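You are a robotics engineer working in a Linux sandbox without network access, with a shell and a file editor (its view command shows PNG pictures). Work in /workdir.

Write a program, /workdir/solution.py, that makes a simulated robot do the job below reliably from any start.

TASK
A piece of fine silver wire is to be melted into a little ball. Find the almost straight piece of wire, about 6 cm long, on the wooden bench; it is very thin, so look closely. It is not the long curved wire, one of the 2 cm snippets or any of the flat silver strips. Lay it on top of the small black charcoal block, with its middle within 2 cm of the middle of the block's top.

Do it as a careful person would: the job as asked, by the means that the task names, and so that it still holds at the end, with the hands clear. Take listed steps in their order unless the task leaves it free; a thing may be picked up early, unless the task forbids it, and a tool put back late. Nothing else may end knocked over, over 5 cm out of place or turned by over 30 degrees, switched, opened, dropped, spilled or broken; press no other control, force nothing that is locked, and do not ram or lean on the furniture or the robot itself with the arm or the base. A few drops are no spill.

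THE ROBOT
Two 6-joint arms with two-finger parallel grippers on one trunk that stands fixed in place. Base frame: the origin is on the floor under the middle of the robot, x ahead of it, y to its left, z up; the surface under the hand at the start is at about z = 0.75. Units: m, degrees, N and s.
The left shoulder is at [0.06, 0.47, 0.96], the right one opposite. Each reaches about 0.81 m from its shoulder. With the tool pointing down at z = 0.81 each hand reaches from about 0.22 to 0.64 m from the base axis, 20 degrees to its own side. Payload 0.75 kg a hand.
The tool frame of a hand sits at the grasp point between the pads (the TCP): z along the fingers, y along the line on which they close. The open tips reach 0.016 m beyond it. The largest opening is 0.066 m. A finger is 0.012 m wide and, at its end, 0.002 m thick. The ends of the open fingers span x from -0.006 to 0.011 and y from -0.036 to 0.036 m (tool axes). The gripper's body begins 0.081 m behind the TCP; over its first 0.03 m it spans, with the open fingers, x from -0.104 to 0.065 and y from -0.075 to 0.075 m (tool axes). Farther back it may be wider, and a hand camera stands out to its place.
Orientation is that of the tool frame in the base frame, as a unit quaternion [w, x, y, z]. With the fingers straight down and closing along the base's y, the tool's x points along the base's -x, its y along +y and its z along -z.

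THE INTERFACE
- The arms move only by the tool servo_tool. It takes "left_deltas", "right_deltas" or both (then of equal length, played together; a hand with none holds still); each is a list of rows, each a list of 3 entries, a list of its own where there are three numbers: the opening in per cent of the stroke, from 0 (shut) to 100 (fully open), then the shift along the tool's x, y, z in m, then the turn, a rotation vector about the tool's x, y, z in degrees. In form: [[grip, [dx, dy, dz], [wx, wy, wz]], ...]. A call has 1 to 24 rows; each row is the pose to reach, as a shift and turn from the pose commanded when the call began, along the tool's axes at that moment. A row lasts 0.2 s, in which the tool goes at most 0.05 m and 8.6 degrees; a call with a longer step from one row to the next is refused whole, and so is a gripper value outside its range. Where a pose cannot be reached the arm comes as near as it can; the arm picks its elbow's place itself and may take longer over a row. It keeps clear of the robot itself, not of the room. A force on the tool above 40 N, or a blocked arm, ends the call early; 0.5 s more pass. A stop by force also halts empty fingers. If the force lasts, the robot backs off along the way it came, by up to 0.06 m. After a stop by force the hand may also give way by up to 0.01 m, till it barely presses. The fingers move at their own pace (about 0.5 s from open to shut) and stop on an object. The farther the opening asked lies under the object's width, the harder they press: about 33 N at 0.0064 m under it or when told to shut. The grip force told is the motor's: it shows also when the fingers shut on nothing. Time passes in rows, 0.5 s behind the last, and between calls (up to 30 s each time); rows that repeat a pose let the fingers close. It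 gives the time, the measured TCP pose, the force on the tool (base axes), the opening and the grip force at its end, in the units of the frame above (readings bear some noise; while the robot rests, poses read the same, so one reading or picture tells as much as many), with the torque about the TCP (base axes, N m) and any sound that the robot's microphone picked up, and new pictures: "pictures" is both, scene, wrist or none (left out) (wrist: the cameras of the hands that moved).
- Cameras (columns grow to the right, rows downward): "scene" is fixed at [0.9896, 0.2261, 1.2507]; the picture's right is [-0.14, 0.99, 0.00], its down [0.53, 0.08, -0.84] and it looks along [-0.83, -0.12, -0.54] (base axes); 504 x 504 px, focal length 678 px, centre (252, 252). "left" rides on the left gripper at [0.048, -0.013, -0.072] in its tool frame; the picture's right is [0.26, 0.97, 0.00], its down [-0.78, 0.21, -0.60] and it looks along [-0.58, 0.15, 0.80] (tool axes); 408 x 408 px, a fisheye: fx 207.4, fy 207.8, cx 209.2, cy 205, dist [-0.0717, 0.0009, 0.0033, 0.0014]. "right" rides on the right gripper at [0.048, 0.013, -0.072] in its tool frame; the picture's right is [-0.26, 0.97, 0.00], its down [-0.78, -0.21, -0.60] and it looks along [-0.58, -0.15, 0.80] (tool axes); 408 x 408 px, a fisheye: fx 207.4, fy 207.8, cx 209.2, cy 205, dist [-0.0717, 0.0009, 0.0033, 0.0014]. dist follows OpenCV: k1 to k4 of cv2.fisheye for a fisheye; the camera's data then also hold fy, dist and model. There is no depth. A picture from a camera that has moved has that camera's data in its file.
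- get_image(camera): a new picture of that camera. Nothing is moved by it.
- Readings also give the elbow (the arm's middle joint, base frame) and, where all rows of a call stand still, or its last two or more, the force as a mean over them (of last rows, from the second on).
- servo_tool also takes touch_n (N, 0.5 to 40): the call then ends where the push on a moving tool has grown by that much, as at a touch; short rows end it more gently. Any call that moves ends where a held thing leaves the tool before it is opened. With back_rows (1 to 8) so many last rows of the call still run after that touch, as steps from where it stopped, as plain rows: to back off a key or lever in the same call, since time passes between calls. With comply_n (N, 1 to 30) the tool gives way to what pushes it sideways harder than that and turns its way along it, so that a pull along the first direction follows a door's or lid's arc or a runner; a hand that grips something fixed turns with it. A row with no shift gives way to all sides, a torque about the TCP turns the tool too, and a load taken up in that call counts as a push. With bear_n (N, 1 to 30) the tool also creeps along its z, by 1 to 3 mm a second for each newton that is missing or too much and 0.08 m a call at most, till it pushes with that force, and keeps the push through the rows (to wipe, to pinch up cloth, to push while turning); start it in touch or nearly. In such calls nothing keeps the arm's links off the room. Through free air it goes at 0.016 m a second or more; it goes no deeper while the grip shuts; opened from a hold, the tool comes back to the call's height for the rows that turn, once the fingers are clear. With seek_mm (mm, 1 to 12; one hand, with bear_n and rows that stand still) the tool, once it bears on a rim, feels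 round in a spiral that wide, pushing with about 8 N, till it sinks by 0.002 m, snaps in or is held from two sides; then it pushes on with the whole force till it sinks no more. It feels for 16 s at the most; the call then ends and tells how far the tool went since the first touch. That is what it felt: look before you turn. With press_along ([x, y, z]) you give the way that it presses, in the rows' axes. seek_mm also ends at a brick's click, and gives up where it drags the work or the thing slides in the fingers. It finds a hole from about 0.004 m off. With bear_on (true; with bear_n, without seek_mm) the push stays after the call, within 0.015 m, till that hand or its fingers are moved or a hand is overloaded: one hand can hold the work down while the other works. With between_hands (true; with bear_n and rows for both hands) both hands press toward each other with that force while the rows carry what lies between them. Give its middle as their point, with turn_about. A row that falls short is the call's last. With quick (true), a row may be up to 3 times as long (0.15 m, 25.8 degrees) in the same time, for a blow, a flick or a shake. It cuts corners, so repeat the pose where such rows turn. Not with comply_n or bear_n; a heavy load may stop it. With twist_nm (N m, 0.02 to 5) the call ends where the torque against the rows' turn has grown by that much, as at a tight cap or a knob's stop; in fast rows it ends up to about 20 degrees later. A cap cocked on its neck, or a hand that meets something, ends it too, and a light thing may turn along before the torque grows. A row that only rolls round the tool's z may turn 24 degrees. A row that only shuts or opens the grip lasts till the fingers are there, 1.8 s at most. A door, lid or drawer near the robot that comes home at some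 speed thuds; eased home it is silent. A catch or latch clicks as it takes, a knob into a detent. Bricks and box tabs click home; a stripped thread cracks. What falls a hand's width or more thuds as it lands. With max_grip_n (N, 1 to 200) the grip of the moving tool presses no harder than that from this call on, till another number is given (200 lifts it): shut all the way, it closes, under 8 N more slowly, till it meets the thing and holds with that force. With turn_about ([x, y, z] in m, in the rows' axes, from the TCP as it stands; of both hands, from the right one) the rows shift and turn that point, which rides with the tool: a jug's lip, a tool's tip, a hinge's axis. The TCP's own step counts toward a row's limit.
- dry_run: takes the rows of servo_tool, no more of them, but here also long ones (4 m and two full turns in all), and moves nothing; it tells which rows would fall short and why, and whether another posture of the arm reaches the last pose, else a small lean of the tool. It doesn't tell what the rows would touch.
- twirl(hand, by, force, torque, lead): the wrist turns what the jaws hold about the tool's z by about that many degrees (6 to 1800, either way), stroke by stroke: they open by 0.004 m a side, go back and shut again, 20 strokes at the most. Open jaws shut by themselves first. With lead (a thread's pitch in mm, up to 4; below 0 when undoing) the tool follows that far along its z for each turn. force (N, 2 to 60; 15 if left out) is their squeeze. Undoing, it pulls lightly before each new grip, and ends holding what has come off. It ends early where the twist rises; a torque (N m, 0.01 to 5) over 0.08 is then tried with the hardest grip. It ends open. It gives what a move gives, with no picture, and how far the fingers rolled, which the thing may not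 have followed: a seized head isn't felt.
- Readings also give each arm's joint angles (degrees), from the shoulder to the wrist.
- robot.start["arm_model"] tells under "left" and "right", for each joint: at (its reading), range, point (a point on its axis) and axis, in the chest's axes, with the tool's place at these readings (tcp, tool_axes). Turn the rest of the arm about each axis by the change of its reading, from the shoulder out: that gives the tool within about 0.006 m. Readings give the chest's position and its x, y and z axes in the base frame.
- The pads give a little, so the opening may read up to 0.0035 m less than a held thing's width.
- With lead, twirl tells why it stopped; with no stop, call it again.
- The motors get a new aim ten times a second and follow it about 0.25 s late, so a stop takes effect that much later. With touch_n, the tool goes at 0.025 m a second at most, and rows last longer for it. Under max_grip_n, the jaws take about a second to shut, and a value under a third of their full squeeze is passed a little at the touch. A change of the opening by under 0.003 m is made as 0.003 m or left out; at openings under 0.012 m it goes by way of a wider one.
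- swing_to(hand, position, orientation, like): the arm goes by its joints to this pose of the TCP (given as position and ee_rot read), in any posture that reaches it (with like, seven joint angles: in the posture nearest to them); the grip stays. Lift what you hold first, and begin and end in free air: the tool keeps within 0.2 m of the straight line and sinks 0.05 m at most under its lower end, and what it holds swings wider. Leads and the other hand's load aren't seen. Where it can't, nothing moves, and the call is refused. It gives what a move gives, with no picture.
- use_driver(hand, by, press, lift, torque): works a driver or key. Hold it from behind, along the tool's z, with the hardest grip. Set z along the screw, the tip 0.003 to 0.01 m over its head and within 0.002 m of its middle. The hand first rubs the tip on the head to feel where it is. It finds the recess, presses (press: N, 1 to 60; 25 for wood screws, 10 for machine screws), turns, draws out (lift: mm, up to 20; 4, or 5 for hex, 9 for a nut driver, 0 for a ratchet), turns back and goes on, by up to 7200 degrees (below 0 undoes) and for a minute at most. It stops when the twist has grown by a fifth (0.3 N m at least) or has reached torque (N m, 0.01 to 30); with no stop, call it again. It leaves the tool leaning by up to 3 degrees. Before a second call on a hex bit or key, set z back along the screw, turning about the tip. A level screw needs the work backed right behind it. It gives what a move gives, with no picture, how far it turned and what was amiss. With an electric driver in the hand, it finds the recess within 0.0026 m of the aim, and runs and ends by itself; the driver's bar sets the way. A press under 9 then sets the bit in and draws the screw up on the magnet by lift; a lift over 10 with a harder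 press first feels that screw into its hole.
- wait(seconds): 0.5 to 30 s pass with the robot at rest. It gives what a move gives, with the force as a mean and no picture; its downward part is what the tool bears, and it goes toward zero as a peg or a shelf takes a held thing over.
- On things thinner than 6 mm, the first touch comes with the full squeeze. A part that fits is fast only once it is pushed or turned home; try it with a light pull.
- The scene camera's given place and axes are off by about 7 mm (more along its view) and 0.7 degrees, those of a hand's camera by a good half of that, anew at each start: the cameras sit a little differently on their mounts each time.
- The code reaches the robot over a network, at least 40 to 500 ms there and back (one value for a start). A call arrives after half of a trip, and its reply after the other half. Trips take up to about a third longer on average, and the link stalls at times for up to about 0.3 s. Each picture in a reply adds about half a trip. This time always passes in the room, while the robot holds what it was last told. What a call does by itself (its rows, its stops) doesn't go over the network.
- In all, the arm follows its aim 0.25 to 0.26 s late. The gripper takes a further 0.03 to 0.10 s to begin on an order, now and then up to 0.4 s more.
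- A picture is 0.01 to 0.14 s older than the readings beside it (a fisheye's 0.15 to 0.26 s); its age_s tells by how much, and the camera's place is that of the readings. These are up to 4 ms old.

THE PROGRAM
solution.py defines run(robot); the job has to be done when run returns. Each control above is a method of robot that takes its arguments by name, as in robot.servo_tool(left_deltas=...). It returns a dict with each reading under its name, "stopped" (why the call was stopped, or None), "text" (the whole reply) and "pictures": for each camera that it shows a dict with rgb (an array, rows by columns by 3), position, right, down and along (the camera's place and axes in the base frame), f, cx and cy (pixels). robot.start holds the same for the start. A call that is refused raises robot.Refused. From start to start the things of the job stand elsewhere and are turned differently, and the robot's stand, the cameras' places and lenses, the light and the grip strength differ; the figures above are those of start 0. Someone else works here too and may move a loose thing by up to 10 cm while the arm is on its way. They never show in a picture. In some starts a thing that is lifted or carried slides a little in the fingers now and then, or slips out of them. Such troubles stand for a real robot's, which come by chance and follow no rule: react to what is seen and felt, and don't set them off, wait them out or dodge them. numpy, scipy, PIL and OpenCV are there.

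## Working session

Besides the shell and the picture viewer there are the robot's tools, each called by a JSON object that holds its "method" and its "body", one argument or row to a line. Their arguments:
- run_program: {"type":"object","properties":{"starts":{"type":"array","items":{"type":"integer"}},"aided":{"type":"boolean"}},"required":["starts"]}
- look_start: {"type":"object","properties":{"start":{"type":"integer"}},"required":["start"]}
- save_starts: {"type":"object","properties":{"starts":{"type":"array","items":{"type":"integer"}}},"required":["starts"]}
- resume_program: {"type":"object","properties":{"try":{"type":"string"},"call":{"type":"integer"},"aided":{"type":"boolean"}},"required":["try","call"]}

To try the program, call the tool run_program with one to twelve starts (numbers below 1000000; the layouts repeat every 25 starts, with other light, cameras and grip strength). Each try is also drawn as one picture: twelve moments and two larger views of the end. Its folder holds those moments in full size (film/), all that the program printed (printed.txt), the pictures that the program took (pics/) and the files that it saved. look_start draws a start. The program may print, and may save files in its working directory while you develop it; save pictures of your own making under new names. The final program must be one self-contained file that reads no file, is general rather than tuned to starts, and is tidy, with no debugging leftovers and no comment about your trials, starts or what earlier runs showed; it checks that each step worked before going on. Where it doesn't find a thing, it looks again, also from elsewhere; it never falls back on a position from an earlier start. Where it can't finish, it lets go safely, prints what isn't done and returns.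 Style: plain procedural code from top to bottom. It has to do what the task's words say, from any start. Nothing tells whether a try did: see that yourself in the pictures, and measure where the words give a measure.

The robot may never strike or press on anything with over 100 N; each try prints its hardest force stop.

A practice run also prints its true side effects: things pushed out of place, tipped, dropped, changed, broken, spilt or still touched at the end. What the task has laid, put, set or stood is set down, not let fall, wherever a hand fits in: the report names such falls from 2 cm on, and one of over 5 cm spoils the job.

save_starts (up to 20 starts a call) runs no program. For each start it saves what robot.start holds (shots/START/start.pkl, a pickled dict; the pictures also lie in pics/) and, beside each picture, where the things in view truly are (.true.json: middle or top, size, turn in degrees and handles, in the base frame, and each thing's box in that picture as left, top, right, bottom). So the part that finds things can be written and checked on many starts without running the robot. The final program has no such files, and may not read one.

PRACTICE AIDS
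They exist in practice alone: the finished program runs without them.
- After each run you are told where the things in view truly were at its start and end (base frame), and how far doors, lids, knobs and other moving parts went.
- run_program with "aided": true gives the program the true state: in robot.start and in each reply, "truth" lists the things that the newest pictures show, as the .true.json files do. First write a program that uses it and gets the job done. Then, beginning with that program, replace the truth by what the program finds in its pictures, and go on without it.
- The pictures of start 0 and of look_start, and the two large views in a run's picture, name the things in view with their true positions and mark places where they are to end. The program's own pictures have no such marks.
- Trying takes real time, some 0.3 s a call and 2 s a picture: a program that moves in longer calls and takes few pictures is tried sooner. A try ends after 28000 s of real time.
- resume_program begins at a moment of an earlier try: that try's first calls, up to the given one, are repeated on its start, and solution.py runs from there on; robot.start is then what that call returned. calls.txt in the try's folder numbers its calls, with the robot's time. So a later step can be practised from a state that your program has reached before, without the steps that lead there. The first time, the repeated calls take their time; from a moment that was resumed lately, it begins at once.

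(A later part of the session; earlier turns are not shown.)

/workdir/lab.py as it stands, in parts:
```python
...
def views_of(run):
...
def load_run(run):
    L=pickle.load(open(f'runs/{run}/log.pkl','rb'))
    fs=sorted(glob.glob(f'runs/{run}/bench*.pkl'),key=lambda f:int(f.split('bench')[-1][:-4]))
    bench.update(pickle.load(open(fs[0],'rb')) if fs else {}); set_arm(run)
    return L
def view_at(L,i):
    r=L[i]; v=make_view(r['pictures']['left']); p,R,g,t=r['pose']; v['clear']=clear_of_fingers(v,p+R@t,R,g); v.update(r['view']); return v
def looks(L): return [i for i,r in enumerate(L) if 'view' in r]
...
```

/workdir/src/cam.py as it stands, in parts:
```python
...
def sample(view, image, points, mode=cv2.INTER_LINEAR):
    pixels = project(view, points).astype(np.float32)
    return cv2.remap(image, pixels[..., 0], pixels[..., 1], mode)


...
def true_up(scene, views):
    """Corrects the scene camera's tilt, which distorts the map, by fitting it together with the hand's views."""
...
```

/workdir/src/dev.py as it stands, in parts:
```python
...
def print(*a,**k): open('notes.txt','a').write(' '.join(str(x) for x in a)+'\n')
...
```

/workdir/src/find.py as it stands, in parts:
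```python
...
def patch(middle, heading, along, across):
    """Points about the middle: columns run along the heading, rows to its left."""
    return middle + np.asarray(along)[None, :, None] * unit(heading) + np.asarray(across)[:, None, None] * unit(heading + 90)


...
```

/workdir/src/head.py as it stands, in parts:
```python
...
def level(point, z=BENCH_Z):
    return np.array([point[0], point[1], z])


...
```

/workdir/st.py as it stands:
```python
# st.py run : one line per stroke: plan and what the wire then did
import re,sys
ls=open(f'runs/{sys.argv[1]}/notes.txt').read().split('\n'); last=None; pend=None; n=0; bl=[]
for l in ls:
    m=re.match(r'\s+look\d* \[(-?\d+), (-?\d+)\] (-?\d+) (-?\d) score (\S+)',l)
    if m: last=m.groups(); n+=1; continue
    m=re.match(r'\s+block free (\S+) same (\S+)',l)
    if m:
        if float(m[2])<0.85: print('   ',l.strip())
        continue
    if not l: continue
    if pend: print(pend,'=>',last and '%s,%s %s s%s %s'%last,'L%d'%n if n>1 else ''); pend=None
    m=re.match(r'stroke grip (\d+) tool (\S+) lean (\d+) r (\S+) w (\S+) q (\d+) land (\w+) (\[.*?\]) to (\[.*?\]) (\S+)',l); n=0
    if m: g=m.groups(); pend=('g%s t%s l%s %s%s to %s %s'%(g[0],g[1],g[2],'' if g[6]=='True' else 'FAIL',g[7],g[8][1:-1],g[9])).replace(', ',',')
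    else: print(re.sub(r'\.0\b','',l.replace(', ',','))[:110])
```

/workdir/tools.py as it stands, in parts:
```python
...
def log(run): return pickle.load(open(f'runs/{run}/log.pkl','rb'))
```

```bash
cd /workdir; for s in 22 84; do echo "== $s"; python3 st.py 061_start$s | cut -c1-90 | sed 's/stopped in row.*//' | head -42; done; for s in 19 23; do echo "== $s"; python3 st.py 061_start$s | cut -c1-100 | grep -v '^g' | head -24; done
```

```text
== 22
tips [ 7.  -1.5 14.2] 0.8
survey 8 block [459,132,750] -40 0.86 torch [579,35,750] edge 251
guesses 0.95[511,211] 0.51[317,122] 0.42[373,-12] 0.40[469,315]
    block free 0.16 same 0.80
g52 t23 l1 [1,1,1] to 511,219 -90 => 509,221 -85 s1 0.77 
g52 t4 l0 [-1,-1,1] to 512,220 -111 => 511,228 -106 s1 0.76 
    block free 0.16 same 0.83
g52 t-16 l0 [-1,-1,1] to 515,223 -118 => 514,225 -116 s1 0.83 
g52 t-27 l0 [0,0,2] to 535,246 -120 => 531,243 -118 s1 0.76 
g52 t-29 l1 [-1,-3,2] to 548,259 -115 => 546,257 -115 s1 0.86 
g52 t-24 l0 [-1,1,1] to 550,249 -105 => 549,249 -109 s1 0.90 
g52 t-19 l0 [1,1,1] to 550,222 -105 => 552,224 -108 s1 0.79 
g52 t-18 l2 [-1,3,2] to 550,187 -106 => 555,188 -107 s1 0.76 
    block free 0.16 same 0.65
g52 t-17 l2 [1,0,1] to 544,167 -127 => 543,166 -127 s1 0.84 
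g0 t-37 l1 FAIL[-2,4,15] to 524,136 -127 => 543,166 -127 s1 0.82 
g0 t-37 l2 FAIL[-3,6,14] to 524,136 -127 => 543,166 -127 s1 0.74 
g0 t-37 l0 [-1,1,1] to 524,135 -127 => 532,144 -124 s1 0.68 
g0 t-33 l0 [0,1,1] to 514,113 -124 => 515,115 -125 s-1 0.87 
    block free 0.21 same 0.30
g0 t-35 l25 [-1,1,2] to 493,86 -125 => 492,86 -125 s-1 0.64 
STOPPED 238 
    block free 0.05 same 0.71
g0 t-35 l9 FAIL[1,12,23] to 471,61 -125 => 491,85 -126 s-1 0.65 
STOPPED 247 
    block free 0.07 same 0.71
g0 t-35 l9 FAIL[0,14,22] to 468,58 -126 => 492,85 -125 s-1 0.66 
    block free 0.07 same 0.24
g0 t-35 l8 FAIL[-3,7,21] to 469,59 -125 => 491,85 -126 s-1 0.60 
    block free 0.04 same 0.70
    block free 0.13 same 0.76
g0 t-35 l9 FAIL[-4,9,21] to 468,58 -126 => 492,85 -126 s-1 0.77 L2
    block free 0.48 same 0.20
    block free 0.30 same 0.76
    block free 0.44 same 0.35
    block free 0.06 same 0.58
g0 t-36 l25 [1,0,2] to 500,97 -126 => 500,99 -126 s-1 0.68 L4
    block free 0.19 same 0.25
g0 t-36 l33 [1,1,2] to 478,71 -126 => 479,71 -125 s-1 0.81 
STOPPED 312 
STOPPED 322 
g0 t-35 l4 FAIL[-5,16,32] to 454,44 -127 => 478,70 -126 s-1 0.66 
== 84
tips [ 2.4  1.1 18. ] 0.5
survey 8 block [593,87,750] 0 0.6 torch [577,-12,750] edge 249
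guesses 0.52[517,36] 0.32[298,-16] 0.26[417,-88] 0.26[534,-100]
g0 t24 l40 [2,1,-1] to 500,71 -66 => 515,41 -66 s1 0.55 
STOPPED 61 
    block free 0.32 same 0.83
STOPPED 78 
STOPPED 81 
STOPPED 83 
g0 t-19 l18 FAIL[3,3,42] to 533,75 -109 => 526,46 -111 s1 0.54 L3
g52 t159 l21 [1,1,2] to 502,55 -111 => 493,40 -111 s-1 0.19 L6
survey 8 block [593,87,750] 0 0.6 torch [579,-11,750] edge 249
guesses 0.36[576,7] 0.34[299,-25] 0.30[522,-101] 0.24[456,297]
survey 8 block [593,88,750] 0 0.58 torch [581,-9,750] edge 249
guesses 0.48[373,-132] 0.40[328,-113] 0.36[380,283] 0.22[416,211]
survey 8 block [592,87,750] 0 0.54 torch [579,-10,750] edge 249
guesses 0.44[583,208] 0.39[552,85] 0.38[640,213] 0.36[448,133]
no registration
Not done: the short wire was not found on the bench
== 19
tips [ 3.4  2.7 11. ] 0.5
survey 8 block [544,107,750] 75 0.7 torch [644,-20,750] edge 305
pinch 0.001 0 None
pinch 0.0007 1.6 None
  in hand 0.66 change [1,-2,0] -2 at [374,73,793] None
lay strain 0.7
  in hand 0.32 change [6,2,-1] -2 at [546,111,794] None
  block seen 0.90 [0,0,0]
tool -105 14 block [544,107,750] None
down [1,0,1] None
loose 0.0053 None
laid 0.71 [-22,0,0] None None
  block seen 0.94 [0,0,0]
laid 0.74 [-22,1,0] None None
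  block seen 0.94 [0,0,0]
laid 0.69 [-22,1,0] None None
  block seen 0.94 [0,0,0]
survey 8 block [543,107,750] 75 0.73 torch [644,-19,750] edge 305
survey 8 block [544,108,750] 75 0.74 torch [644,-17,750] edge 305
survey 8 block [543,107,750] 75 0.76 torch [644,-18,750] edge 305
Not done: the short wire was not found on the bench
== 23
tips [10.3 -0.1 19. ] 1.6
survey 8 block [595,118,750] -90 0.72 torch [633,-15,750] edge 303
pinch 0.0007 1.7 None
  in hand 0.79 change [-6,-4,1] 6 at [366,94,791] None
lay strain 1.4
  in hand 0.64 change [6,1,-1] 0 at [596,116,797] None
  block seen 0.92 [0,0,0]
tool -114 25 block [595,118,750] None
down [1,-1,2] None
loose 0.0051 None
laid 0.75 [-19,-4,0] None None
  block seen 0.93 [0,0,0]
laid 0.67 [-19,-3,0] None None
  block seen 0.95 [0,0,0]
laid 0.74 [-19,-3,0] None None
  block seen 0.92 [0,0,0]
survey 8 block [596,118,750] -90 0.71 torch [634,-15,750] edge 303
no registration
no registration
no registration
survey 8 block [595,118,750] -90 0.7 torch [634,-13,750] edge 303
survey 8 block [595,118,750] -90 0.67 torch [634,-14,750] edge 303
Not done: the short wire was not found on the bench
```

```bash
cd /workdir; cat > t31.py <<'E'
exec(open('lab.py').read())
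run=sys.argv[1]; scene,views,T=views_of(run)
ims=[cv2.resize(scene['rgb'],(408,408))]+[v['rgb'] for v in views[:7]]
im=np.vstack([np.hstack(ims[:4]),np.hstack(ims[4:8])]); cv2.imwrite('o.png',(255*(im/255.)**0.7).astype('u1')[...,::-1])
E
python3 t31.py 061_start18; cat > t32.py <<'E'
exec(open('lab.py').read())
run=sys.argv[1]; L=load_run(run); x,y=float(sys.argv[2]),float(sys.argv[3]); ks=looks(L); ims=[]
for i in [ks[int(a)] for a in sys.argv[4:]]:
    v=view_at(L,i); P=patch(level([x,y]),90,np.arange(-160,160)*0.0005,np.arange(-160,160)*0.0005)[:,::-1]
    im=(255*(sample(v,v['rgb'],P,cv2.INTER_CUBIC)/255.)**0.7).astype('u1').copy(); cv2.putText(im,str(i),(5,20),0,0.6,(255,255,0),2); ims.append(im)
ims+=[ims[0]*0]*(-len(ims)%5)
cv2.imwrite('t.png',np.vstack([np.hstack(ims[k:k+5]) for k in range(0,len(ims),5)])[...,::-1])
E
python3 t32.py 061_start17 0.39 0.07 4 5 8 9 10 11 12 13 14 15
```

```text
(no output)
```

View /workdir/o.png

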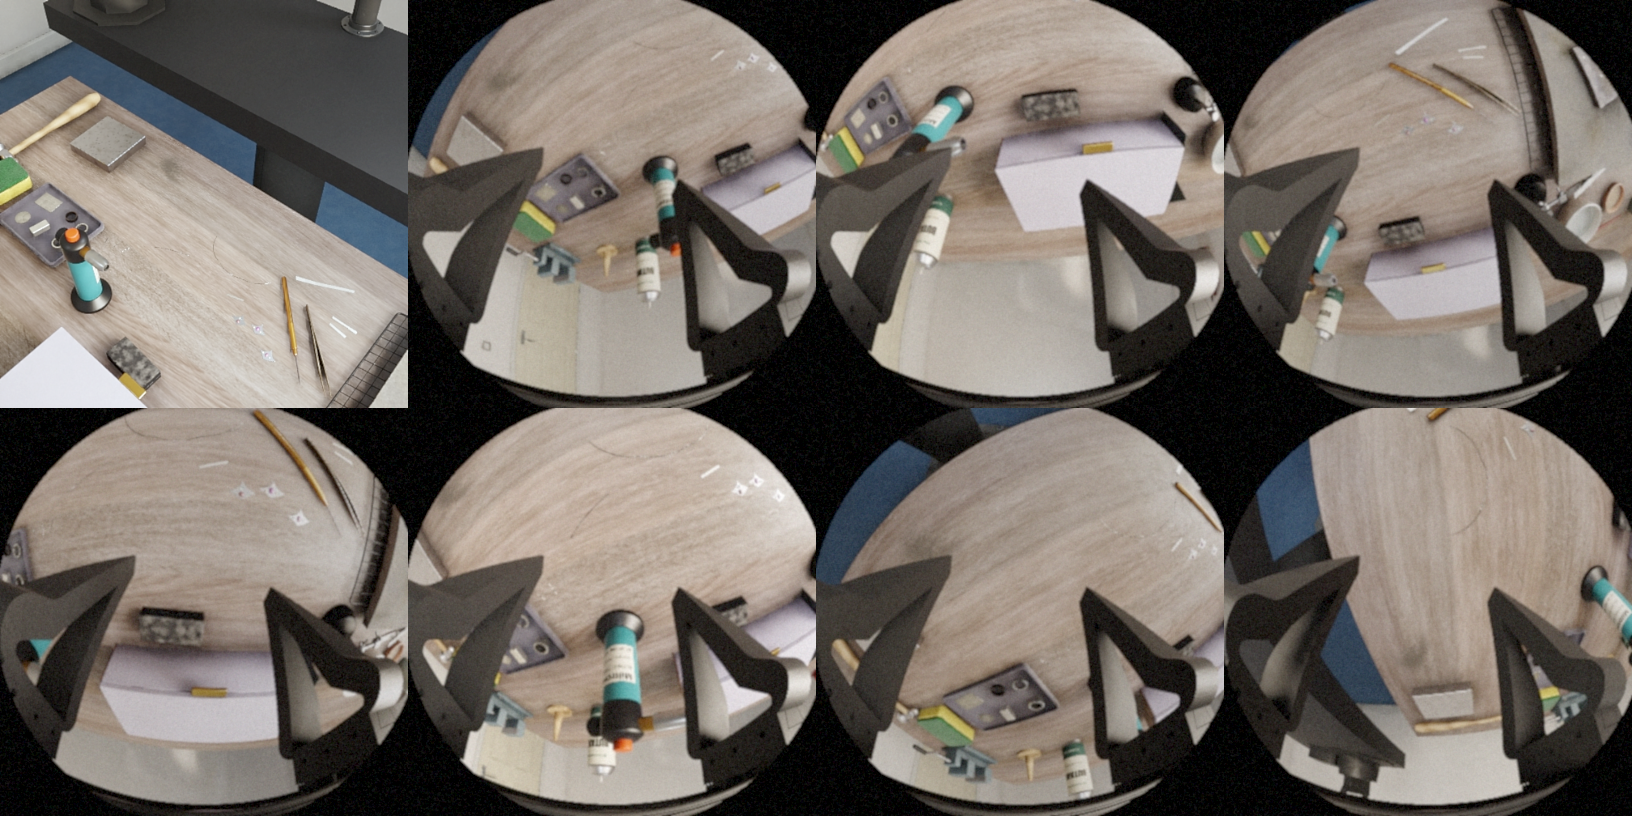

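View /workdir/t.png

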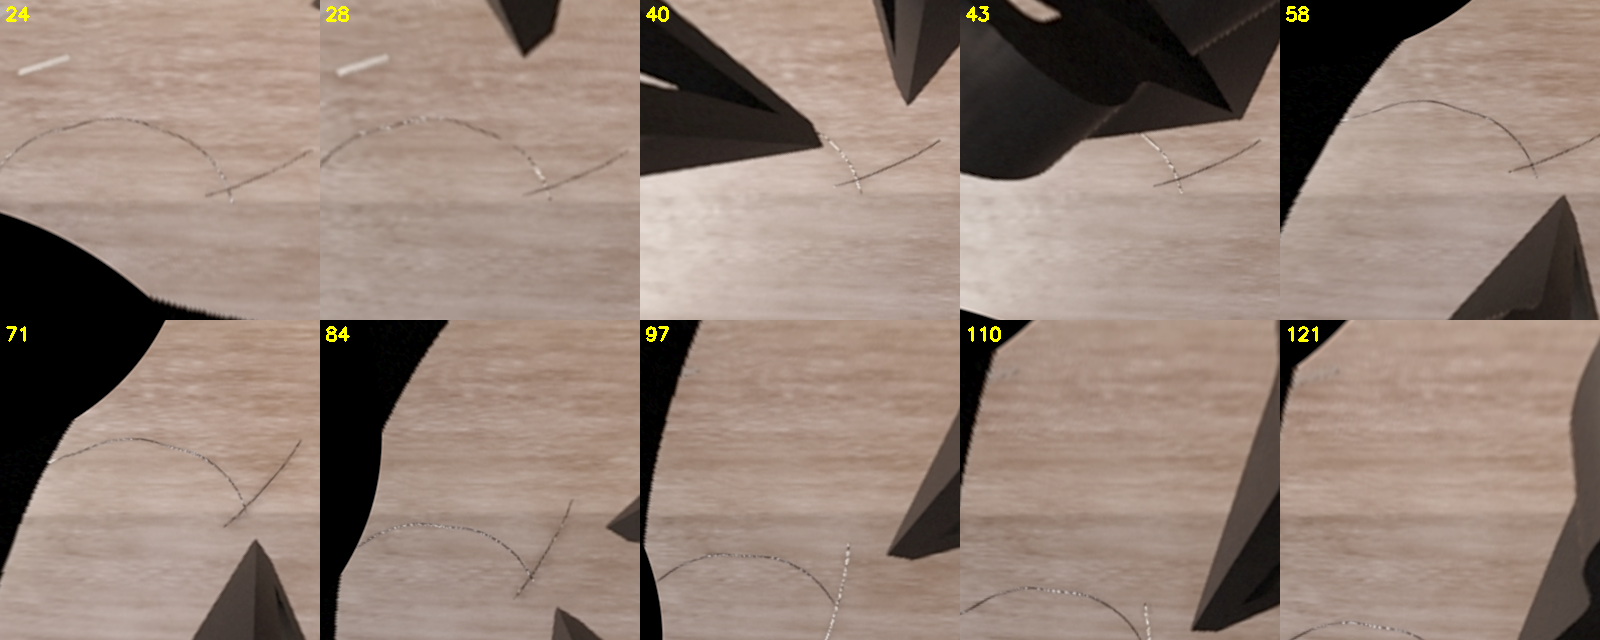

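```bash
cd /workdir; cat > mkset2.py <<'E'
exec(open('lab.py').read())
import os
from multiprocessing import Pool
B={0:(501,57),1:(568,169),2:(488,17),3:(613,98),4:(593,199),5:(529,84),6:(522,137),7:(495,158),8:(606,94),9:(595,82),10:(537,136),11:(578,56),12:(457,107),13:(629,174),14:(557,162),15:(486,152),16:(511,170),17:(614,194),18:(620,153),19:(534,103),20:(558,109),21:(496,111),22:(458,131),23:(593,112),24:(496,32)}
def one(d):
    run=d[5:]; n=int(run.split('start')[1]); f=f'tmp/s2_{n}.pkl'
    if os.path.exists(f): return
    try:
        scene,views,T=views_of(run); views=[v for v in views[:8] if v['fitted']]
        scene,*views=true_up(scene,views)
        pickle.dump((n,scene,views,np.array(B[n%25])/1000),open(f,'wb'))
    except Exception as e: print(run,e)
ds={}
for d in sorted(glob.glob('runs/0[4-9]*')):
    if d>='runs/049' and os.path.exists(d+'/log.pkl') and glob.glob(d+'/bench*.pkl'): ds[d.split('start')[1]]=d
print(sorted(map(int,ds)))
with Pool(4) as p: p.map(one,list(ds.values()))
E
nproc; time python3 mkset2.py; du -sh tmp; df -h . | tail -1
```

```text
2
[0, 8, 9, 10, 11, 12, 15, 16, 17, 18, 19, 20, 21, 22, 23, 24, 30, 31, 32, 33, 34, 35, 37, 58, 59, 84, 133]
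1.3G	tmp
/dev/vda        252G  8.6G   73G  11% /
real	1m7.652s
user	2m5.272s
sys	0m7.067s
```

```bash
cd /workdir; ls; wc -l src/*.py; cat src/head.py src/cam.py src/find.py
```

```text
agg.py
build.sh
cases.py
e1.py
ed.py
evalres.npy
evalset.py
exp1.py
exp10.py
exp11.py
exp12.py
exp13.py
exp14.py
exp15.py
exp16.py
exp17.py
exp18.py
exp19.py
exp2.py
exp20.py
exp21.py
exp22.py
exp23.py
exp24.py
exp25.py
exp26.py
exp27.py
exp28.py
exp3.py
exp4.py
exp5.py
exp6.py
exp7.py
exp8.py
exp9.py
exp_common.py
exp_h.py
exp_j.py
exp_k.py
lab.py
mkset.py
mkset2.py
nt.sh
o.png
p1.py
pics
replay.py
runs
set1.pkl
shots
show.sh
showset.py
solution.py
src
src_bak050
src_bak059
src_bak060
st.py
start0
t.png
t1.py
t10.py
t11.py
t12.py
t13.py
t14.py
t15.py
t16.py
t17.py
t18.py
t19.py
t2.py
t20.py
t21.py
t22.py
t23.py
t24.py
t25.py
t26.py
t27.py
t28.py
t29.py
t3.py
t30.py
t31.py
t32.py
t4.py
t5.py
t6.py
t7.py
t8.py
t9.py
t_arm.py
t_life.py
t_probe.py
t_scan.py
t_scan2.py
t_scan3.py
t_scan4.py
t_scan5.py
t_tips.py
tmp
tools.py
vis.py
  215 src/arm.py
  160 src/cam.py
   61 src/dev.py
   36 src/exp_cage.py
   27 src/exp_fast.py
   33 src/exp_grip.py
   40 src/exp_level.py
   20 src/exp_res.py
   43 src/exp_shuf.py
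   20 src/exp_span.py
   25 src/exp_tilt.py
  237 src/find.py
   59 src/head.py
  515 src/job.py
  147 src/plan.py
   30 src/tail.py
 1668 total
"""Lays the short silver wire on the charcoal block.

The wire is too thin to be pinched off the bench. The left hand therefore slides it under its fingertips, round
the other things, until one end stands out over the bench's near edge, takes it by that end and lays it on the block.
"""
import re

import cv2
import numpy as np
from scipy import ndimage, sparse
from scipy.optimize import least_squares
from scipy.sparse.csgraph import dijkstra
from scipy.spatial.transform import Rotation

BENCH_Z = 0.75
WIRE_LENGTH, WIRE_BOW = 0.058, 0.0024
BLOCK = np.array([0.07, 0.034, 0.02])
UP = np.array([0.0, 0.0, 1.0])


class Stuck(Exception):
    """The job cannot go on."""


# ---------------------------------------------------------------- geometry

def turn(vector):
    return Rotation.from_rotvec(vector).as_matrix()


def rotation(matrix):
    return Rotation.from_matrix(matrix).as_rotvec()


def unit(heading):
    return np.array([np.cos(np.radians(heading)), np.sin(np.radians(heading)), 0.0])


def bearing(vector):
    return np.degrees(np.arctan2(vector[1], vector[0]))


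def wrap(angle, period=360):
    return (angle + period / 2) % period - period / 2


def level(point, z=BENCH_Z):
    return np.array([point[0], point[1], z])


def blur(image, sigma):
    return cv2.GaussianBlur(image, (0, 0), sigma)


def disc(radius):
    return cv2.getStructuringElement(cv2.MORPH_ELLIPSE, (2 * radius + 1, 2 * radius + 1))


MAP = np.dstack(np.meshgrid(np.arange(200, 750) / 1000, np.arange(-250, 420) / 1000, [BENCH_Z], indexing='ij'))


# ---------------------------------------------------------------- cameras

def make_view(picture):
    """A picture with its camera, its log colours (brightness, red-blue, green) and the pixels that show wood."""
    axes = Rotation.from_matrix(np.array([picture['right'], picture['down'], picture['along']], float).T).as_matrix()
    view = dict(rgb=np.asarray(picture['rgb']), at=np.array(picture['position'], float), axes=axes,
                f=np.array([picture['f'], picture.get('fy', picture['f'])]),
                c=np.array([picture['cx'], picture['cy']]) - 0.5,
                dist=np.array(picture['dist']) if picture.get('model') == 'fisheye' else None)
    view['told'] = view['at']
    logs = np.log(blur(view['rgb'].astype(np.float32), 0.8) + 4)
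    view['colour'] = np.dstack([logs.mean(2), logs[..., 0] - logs[..., 2], logs[..., 1] - logs[..., ::2].mean(2)])
    places = MAP[70:380:4, 170:490:4]
    off_centre = np.linalg.norm(project(view, places) - view['c'], axis=2)
    middle = sample(view, view['colour'], places)[off_centre < max(view['c'][1] - 5, np.percentile(off_centre, 1))]
    view['colour'] -= np.median(middle[middle[:, 0] > np.percentile(middle[:, 0], 90) - 0.7], 0)
    view['light'] = np.log(view['rgb'].astype(np.float32).mean(2) + 6)
    view['plain'] = (np.abs(view['colour']) < [0.9, 0.3, 0.1]).all(2).astype(np.float32)
    view['clear'] = np.pad(np.ones(np.array(logs.shape[:2]) - 4, np.float32), 2)
    view['wood'] = (np.abs(view['colour']) < [0.5, 0.3, 0.08]).all(2).astype(np.float32)
    return view


def project(view, points):
    local = (points - view['at']) @ view['axes']
    radius = np.hypot(local[..., 0], local[..., 1]) + 1e-9
    angle = np.arctan2(radius, local[..., 2])
    if view['dist'] is None:
        spread = np.tan(np.minimum(angle, 1.4))
    else:
        spread = angle * np.polyval(np.r_[view['dist'][::-1], 1], np.minimum(angle, 1.6) ** 2)
    return local[..., :2] * (spread / radius)[..., None] * view['f'] + view['c']


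def sample(view, image, points, mode=cv2.INTER_LINEAR):
    pixels = project(view, points).astype(np.float32)
    return cv2.remap(image, pixels[..., 0], pixels[..., 1], mode)


def pixel_size(view, points):
    """How much of the bench one pixel covers there."""
    offset = points - view['at']
    return (offset ** 2).sum(-1) / np.abs(offset[..., 2]) / view['f'][0]


def wood_grain(view):
    """The wood's grain as seen from above, and where the view shows it."""
    seen = sample(view, cv2.erode(view['wood'], disc(2)), MAP) > 0.99
    seen = (seen & (pixel_size(view, MAP) < 0.0035)).astype(np.float32)
    light = sample(view, view['colour'][..., 0], MAP)

    def smooth(image, sigma):
        return blur(image * seen, sigma) / (blur(seen, sigma) + 1e-4)

    grain = smooth(light, 1) - smooth(light, 5)
    return np.clip(grain / np.sqrt(smooth(grain ** 2, 8) + 1e-5), -2, 2) * seen, seen


def match_grain(view, reference, reach):
    """Patches of the view's grain: where they seem to be, where the reference has them, and how sharply."""
    grain, seen = wood_grain(view)
    half = 24 if reach > 8 else 16
    wide, matches = half + reach, []
    for i in range(wide, grain.shape[0] - wide, 16):
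        for j in range(wide, grain.shape[1] - wide, 16):
            box = np.s_[i - half:i + half + 1, j - half:j + half + 1]
            if seen[box].mean() < 0.6 or reference[1][box].mean() < 0.5:
                continue
            fit = cv2.matchTemplate(reference[0][i - wide:i + wide + 1, j - wide:j + wide + 1], grain[box], cv2.TM_CCORR)
            fit /= np.sqrt((grain[box] ** 2).sum() * grain[box].size * 0.8)
            a, b = np.unravel_index(fit.argmax(), fit.shape)
            if fit[a, b] < 0.3 or min(a, b) == 0 or max(a, b) == 2 * reach:
                continue
            before, after = np.array([fit[a - 1, b], fit[a, b - 1]]), np.array([fit[a + 1, b], fit[a, b + 1]])
            peak = 2 * fit[a, b] - before - after + 1e-6
            shift = np.array([a, b]) - reach + (after - before) / 2 / peak
            matches.append(np.r_[MAP[i, j], MAP[i, j, :2] + shift / 1000, np.sqrt(peak) * fit[a, b]])
    return np.array(matches)


def register(view, reference, reaches):
    """Corrects the camera's pose till its picture of the grain fits the reference; None if it does not fit."""
    view, at, axes, change = dict(view), view['at'], view['axes'], np.zeros(6)
    for reach in reaches:
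        matches = match_grain(view, reference, reach)
        if len(matches) < 8:
            return None
        local = (matches[:, :3] - view['at']) @ view['axes']
        weight = matches[:, 5:] / np.median(matches[:, 5:])

        def misses(x):
            rays, eye = local @ (turn(x[3:]) @ axes).T, at + x[:3]
            return eye[:2] + rays[:, :2] * ((BENCH_Z - eye[2]) / rays[:, 2:]) - matches[:, 3:5]

        for scale in (reach * 0.0004, reach * 0.0002, max(reach * 0.0001, 0.0005)):
            change = least_squares(lambda x: np.r_[(misses(x) * weight).ravel() / scale, x[:3] / 0.015, x[3:] / 0.08],
                                   change, loss='cauchy', x_scale=[0.01] * 3 + [0.05] * 3).x
        view['at'], view['axes'] = at + change[:3], turn(change[3:]) @ axes
    agree = np.linalg.norm(misses(change), axis=1) < 0.0015
    view['agree'] = (int(agree.sum()), len(agree))  # dev
    return view if agree.sum() >= 8 and agree.mean() > 0.5 else None


def true_up(scene, views):
    """Corrects the scene camera's tilt, which distorts the map, by fitting it together with the hand's views."""
    grain = wood_grain(scene)
    matches = [match_grain(view, grain, 4) for view in views]

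    def moved(view, change):
        return dict(view, at=view['at'] + change[:3], axes=turn(change[3:]) @ view['axes'])

    def seems(points, view, change):
        rays, eye = (points - view['at']) @ turn(change[3:]).T, view['at'] + change[:3]
        return eye[:2] + rays[:, :2] * ((BENCH_Z - eye[2]) / rays[:, 2:])

    def misses(x):
        first, *changes = x.reshape(-1, 6)
        parts = [first[:3] / 0.006, first[3:] / 0.01]
        for view, match, change in zip(views, matches, changes):
            miss = seems(match[:, :3], view, change) - seems(np.c_[match[:, 3:5], match[:, 2]], scene, first)
            scale = 0.0005 * (1 + change[2] / (view['at'][2] - BENCH_Z))
            parts += [(miss * match[:, 5:]).ravel() / np.median(match[:, 5]) / scale, (view['at'] + change[:3] - view['told']) / 0.02]
        return np.concatenate(parts)

    fit = least_squares(misses, np.zeros(6 * len(views) + 6), loss='soft_l1', x_scale=0.01).x.reshape(-1, 6)
    return [moved(view, change) for view, change in zip([scene] + views, fit)]


def find_fingertips(view):
    """The middle between the open fingers' ends, from their corners in a view that is given in tool axes."""
    light = view['rgb'].astype(np.float32).mean(2)
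    places, corners = np.array([[0, -0.033, 0], [0, 0.033, 0]]), []
    for place, edges in zip(places, ((171, 93), (116, 30.5))):
        guess = project(view, place + [0.009, 0, 0.015])
        spots = np.dstack(np.meshgrid(*[np.arange(-22, 22.1, 0.5) + middle for middle in guess]))

        def shade(offset):
            return cv2.remap(light, (spots + offset[:2]).astype(np.float32), None, cv2.INTER_LINEAR)

        score = 1
        for edge, outward in zip(edges, (90, -90)):
            along, across = unit(edge), unit(edge + outward)
            score *= np.maximum(sum(shade(along * t + across) - shade(along * t - across) for t in range(2, 14)), 0)
        corners.append(spots[np.unravel_index(score.argmax(), score.shape)])
    fit = least_squares(lambda x: (project(view, places + x) - corners).ravel(), [0.009, 0, 0.015], x_scale=0.001)
    return fit.x - [0.005, 0, 0], np.abs(fit.fun).max()


def clear_of_fingers(view, tip, axes, gap):
    """The pixels of a hand camera's picture that show neither its fingers nor its black rim."""
    clear = np.zeros(view['rgb'].shape[:2], np.float32)
    cv2.circle(clear, tuple(view['c'].round().astype(int).tolist()), 209, 1, -1)
    for side, edges in ((-1, (163 + gap * 190, 135, 91 + gap * 200)), (1, (98 - gap * 150, 60, 28 - gap * 60))):
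        corner = project(view, tip + axes @ [0.005, side * gap / 2, 0]) + [-2 * side, -5]
        wedge = [corner] + [corner + 900 * unit(edge)[:2] for edge in edges]
        cv2.fillPoly(clear, [np.round(wedge).astype(np.int32)], 0)
    clear[:2] = clear[-2:] = clear[:, :2] = clear[:, -2:] = 0
    return clear


# ---------------------------------------------------------------- what is on the bench

def shown(view, points):
    return sample(view, view['clear'], points) > 0.99


def median(image, size):
    """A median filter for values between 0 and 1."""
    return blur(cv2.medianBlur(np.clip(image * 255, 0, 255).astype(np.uint8), size).astype(np.float32), 1.5) / 255


def solid(mask, radius):
    mask = cv2.morphologyEx(mask.astype(np.uint8), cv2.MORPH_CLOSE, disc(3))
    return cv2.morphologyEx(mask, cv2.MORPH_OPEN, disc(radius))


def find_bulky(views):
    """The cells of the map where most views show no wood: thick things, and what lies beyond the bench."""
    weights = [shown(view, MAP) / pixel_size(view, MAP) for view in views]
    wood = sum(weight * sample(view, view['wood'], MAP) for view, weight in zip(views, weights))
    return solid(wood <= 0.3 * sum(weights), 2) > 0


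def find_shiny(views):
    """How clearly each cell shows metal: it stands out from the wood and, unlike the grain, differs between views."""
    details, weights = [], []
    for view in views:
        light = sample(view, view['light'], MAP, cv2.INTER_CUBIC) / 5.6
        covered = cv2.dilate(solid(sample(view, view['wood'], MAP) < 0.5, 8), disc(4))
        size = pixel_size(view, MAP)
        details.append(np.clip((light - median(light, 15)) * 5.6, -0.4, 0.4))
        weights.append((shown(view, MAP) & (size < 0.0028) & (covered == 0)) / (size * 1000) ** 2)
    weights = np.array(weights) / np.maximum(sum(weights), 1e-6)
    power = (weights * np.square(details)).sum(0)
    change = np.sqrt(np.maximum(power - (weights * details).sum(0) ** 2, 0))
    return sum(share * sign / np.maximum(median(sign * 4, 41) / 4, floor)
               for share, sign, floor in ((0.6, change, 0.01), (0.4, np.sqrt(power), 0.025))).astype(np.float32)


def find_small(shiny):
    """The cells under small and thin things: 1 where they show clearly, less where it may be grain."""
    smooth = blur(np.minimum(shiny, 6), 0.8)
    groups, count = ndimage.label(smooth > 2.5, np.ones((3, 3)))
    mass = ndimage.sum_labels(np.clip(shiny - 2.5, 0, 3), groups, np.arange(count + 1))
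    small = np.where(groups > 0, np.interp(mass[groups], [10, 45], [0, 1]), 0)
    return np.maximum(small, ndimage.binary_dilation(small > 0.7, np.ones((3, 3)), 12, smooth > 1.75))


def patch(middle, heading, along, across):
    """Points about the middle: columns run along the heading, rows to its left."""
    return middle + np.asarray(along)[None, :, None] * unit(heading) + np.asarray(across)[:, None, None] * unit(heading + 90)


def read_map(image, points):
    cells = ((points - MAP[0, 0]) * 1000).astype(np.float32)
    return cv2.remap(np.asarray(image, np.float32), cells[..., 1], cells[..., 0], cv2.INTER_LINEAR, borderMode=cv2.BORDER_REPLICATE)


def footprint(views, looks, heights, unseen):
    """How much each cell has a look at all these heights, as under an upright thing."""
    total, weights = 1e-3 * unseen, 1e-3
    for view in views:
        layers, image = [MAP + height * UP for height in heights], looks(view['colour']).astype(np.float32)
        weight = np.min([shown(view, layer) for layer in layers], 0) / (pixel_size(view, MAP) * 1000) ** 2
        total, weights = total + weight * np.min([sample(view, image, layer) for layer in layers], 0), weights + weight
    return (total / weights).astype(np.float32)


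def dark_grey(colour):
    return np.clip(-colour[..., 0] / 0.8, 0, 0.5) + np.clip(-colour[..., 1] / 0.2, -0.3, 0.5)


def teal(colour):
    return (colour[..., 1] < -0.7) & (colour[..., 2] > 0.15)


def find_block(views):
    """The dark grey oblong of the block's size, with bench on at least three sides: its middle, heading and score."""
    grey = footprint(views, dark_grey, (0.002, 0.01, 0.018), 0.4)
    top = footprint(views, lambda colour: colour[..., 0], (BLOCK[2],), 0)
    mottled = np.clip(np.abs(blur(top, 1) - median((top + 3) / 4, 15) * 4 + 3) / 0.1, 0, 1) * (grey > 0.4)
    offsets = np.dstack(np.mgrid[-50:51, -50:51]) / 1000
    best = dict(score=-1)
    for heading in range(-90, 90, 5):
        along, across = offsets @ unit(heading)[:2], offsets @ unit(heading + 90)[:2]

        def mean(left, right, low, high, image=grey):
            inside = (along > left) & (along < right) & (across > low) & (across < high)
            return cv2.filter2D(image, -1, inside / inside.sum())

        a, b = BLOCK[:2] / 2
        sides = np.sort([mean(a, a + 0.009, -b, b), mean(-a - 0.009, -a, -b, b),
                         mean(-a, a, b, b + 0.009), mean(-a, a, -b - 0.009, -b)], 0)
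        score = mean(-a, a, -b, b) - 0.6 * sides.mean(0) - 0.4 * sides[2]
        score *= 0.5 + mean(0.006 - a, a - 0.006, 0.006 - b, b - 0.006, mottled)
        cell = np.unravel_index(score.argmax(), score.shape)
        if score[cell] > best['score']:
            best = dict(at=MAP[cell], heading=heading, score=float(score[cell]))
    return best


def top_of(block, margin=0):
    """A millimetre patch on the block's top."""
    along, across = (np.arange(-half - margin, half + margin + 1) / 1000 for half in (31, 13))
    return patch(block['at'] + BLOCK[2] * UP, block['heading'], along, across)


def mottling(view, points):
    """The brightness at these points, less the glint of a wire."""
    return blur(cv2.medianBlur(sample(view, view['colour'][..., 0], points), 5), 0.7)


def without_shade(light, seen):
    return light - blur(light * seen, 7) / (blur(seen * 1.0, 7) + 1e-4)


def recognise_block(view, block):
    """The block with its place corrected, if its mottled top shows within 8 mm of where it stood; else None."""
    points = top_of(block, 8)
    seen, best = shown(view, points), (0, None)
    light, top = without_shade(mottling(view, points), seen), without_shade(block['top'], block['top'] < np.inf)
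    for i, j in np.ndindex(17, 17):
        box = np.s_[i:i + 27, j:j + 63]
        if seen[box].mean() > 0.3:
            best = max(best, (np.corrcoef(light[box][seen[box]], top[seen[box]])[0, 1], (i + 13, j + 31)))
    note('  block seen %.2f' % best[0], best[1] and mm(level(points[best[1]]) - block['at']))  # dev
    return dict(block, at=level(points[best[1]])) if best[0] > 0.6 else None


def find_torch(views):
    """Where the blowtorch stands, by its teal tank; None if it is not seen."""
    tank = blur(footprint(views, teal, (0.024, 0.092), 0), 8)
    return MAP[np.unravel_index(tank.argmax(), tank.shape)] if tank.max() > 0.05 else None


def find_edge(views):
    """The bench's near edge as a point on it and the heading that leads in over the bench."""
    points = []
    for view in views:
        light, wood = sample(view, view['light'], MAP[:200]), sample(view, view['wood'], MAP[:200]) > 0.5
        seen = shown(view, MAP[:200]) & (pixel_size(view, MAP[:200]) < 0.002)
        for j in range(150, 500, 4):
            i = np.argmax(np.convolve(wood[:, j], np.ones(25), 'valid') > 23)
            if i >= 8 and seen[i - 8:i + 8, j].all():
                points.append(MAP[i - 4 + np.gradient(light[:, j])[i - 4:i + 4].argmax(), j])
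    if len(points) < 20:
        raise Stuck("the bench's edge was not found")
    x, y, _ = np.array(points).T
    fit = least_squares(lambda line: line[0] + line[1] * y - x, [np.median(x), 0], loss='cauchy', f_scale=0.001).x
    return dict(at=level([fit[0], 0]), heading=-np.degrees(np.arctan(fit[1])))


def arc(wire, along):
    """Points of the wire, so far along it from its middle."""
    along = np.asarray(along, float)[..., None]
    bow = wire['side'] * WIRE_BOW * (2 * along / WIRE_LENGTH) ** 2
    return wire['at'] + along * unit(wire['heading']) + bow * unit(wire['heading'] + 90)


def thin_lines(view, points, bare):
    """How much each point of a half-millimetre patch looks like a thin line along its rows, and where it is seen.

    Only wood counts as a ground for the line, except in the bare cells of the map.
    """
    light = sample(view, view['light'], points, cv2.INTER_CUBIC)
    ground = np.maximum(sample(view, view['plain'], points), read_map(bare, points))
    seen = cv2.erode(ground * sample(view, view['clear'], points), np.ones((1, 3))) > 0.9
    middle = points[len(points) // 2, points.shape[1] // 2]
    near = int(np.clip(round(3400 * np.linalg.norm(view['at'] - middle) / view['f'][0]), 3, 5))
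    sides = [np.roll(cv2.blur(light, (7, 1)), shift, 0) for shift in (near, -near, near + 3, -near - 3)]
    darkest = np.minimum(np.minimum(*sides[:2]), np.minimum(*sides[2:]) + 0.04)
    lightest = np.maximum(np.maximum(*sides[:2]), np.maximum(*sides[2:]) - 0.04)
    line = cv2.dilate(np.maximum(np.maximum(darkest - light, light - lightest), 0), np.ones((2, 5)))
    noise = sum(np.roll(cv2.blur(line, (3, 7)), shift, 0) for shift in (7, -7)) / 2
    line = np.minimum(line / np.maximum(4 * noise, 0.2), 1)
    return line, np.roll(seen, near + 3, 0) & np.roll(seen, -near - 3, 0)


def runs_on(lines, wire, step):
    """How strongly a line goes on past the ends of this arc, straight or round a bend, as on the long wire."""
    along, across = np.arange(0.003, 0.016, step), np.arange(-10, 11) * step
    ends = [max(lines(patch(arc(wire, end * WIRE_LENGTH / 2), wire['heading'] + 90 - 90 * end + bend, along, across))[8:13].mean(1).max()
                for bend in range(-50, 51, 10)) for end in (1, -1)]
    return 0.6 * max(min(ends) - 0.3, 0) + 0.2 * max(max(ends) - 0.3, 0)


def find_wires(lines, middle, reach, headings, step):
    """Arcs of the short wire's length and bow that have a line on them but none beside or beyond them, best first."""
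    found, span = [], np.arange(-reach - 0.042, reach + 0.042, step)
    for heading in headings:
        points = patch(middle, heading, span, span)
        line = cv2.blur(lines(points), (round(0.005 / step), 1))
        near = np.linalg.norm(points - middle, axis=2) < reach
        for side in (1, -1):
            def part(along):
                across = side * WIRE_BOW * (2 * along / WIRE_LENGTH) ** 2
                return np.roll(line, (-round(across / step), -round(along / step)), (0, 1))

            quarters = [sum(part((k + i - 5.5) * WIRE_LENGTH / 12) for i in range(3)) / 3 for k in (0, 3, 6, 9)]
            on = 0.6 * np.mean(quarters, 0) + 0.4 * np.min(quarters, 0)
            beside = np.mean([np.roll(on, round(shift / step), 0) for shift in (-0.0045, -0.003, 0.003, 0.0045)], 0)
            beyond = cv2.dilate(np.maximum(*[part(end * 0.0335) + part(end * 0.0385) for end in (1, -1)]) / 2, np.ones((3, 1)))
            score = np.where(near, on - beside - 0.5 * np.maximum(beyond - beside, 0), -1)
            for _ in range(3):
                i, j = np.unravel_index(score.argmax(), score.shape)
                found.append(dict(at=points[i, j].copy(), heading=heading, side=side, score=float(score[i, j])))
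                score[np.ix_(np.abs(span - span[i]) < 0.004, np.abs(span - span[j]) < 0.03)] = -1
    wires = []
    for wire in sorted(found, key=lambda wire: -wire['score']):
        taken = [arc(other, np.linspace(-0.04, 0.04, 41)) for other in wires]
        if len(wires) < 12 and all(np.linalg.norm(points - wire['at'], axis=1).min() > 0.003 for points in taken):
            wires.append(dict(wire, score=wire['score'] - runs_on(lines, wire, step)))
    return sorted(wires, key=lambda wire: -wire['score'])


def along_arc(lines, wire, along):
    """The strength of the line at these places along the arc, less that of a doubtful one."""
    points = arc(wire, along) + np.arange(-20, 21)[:, None, None] * 0.0005 * unit(wire['heading'] + 90)
    return lines(points, 0.45)[19:22].max(0) - 0.45


def fit_ends(lines, wire):
    """Shifts the wire along its arc to where the line begins and ends."""
    along = np.arange(-84, 85) * 0.0005
    gain = np.convolve(along_arc(lines, wire, along), np.abs(along) <= WIRE_LENGTH / 2, 'same')
    shift = np.average(along, weights=np.exp(3 * (gain - gain.max())))
    bend = np.degrees(8 * wire['side'] * WIRE_BOW * shift / WIRE_LENGTH ** 2)
    return dict(wire, at=arc(wire, shift), heading=wire['heading'] + bend)


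def shiny_lines(shiny, points):
    """The same for a millimetre patch of the map."""
    metal = np.minimum(read_map(shiny, points), 8)
    sides = np.maximum(*[np.roll(cv2.blur(metal, (5, 1)), shift, 0) for shift in (2, -2)])
    return cv2.dilate(np.clip((metal - sides - 0.4) / (0.6 + 0.35 * sides), 0, 1), np.ones((1, 3)))
```

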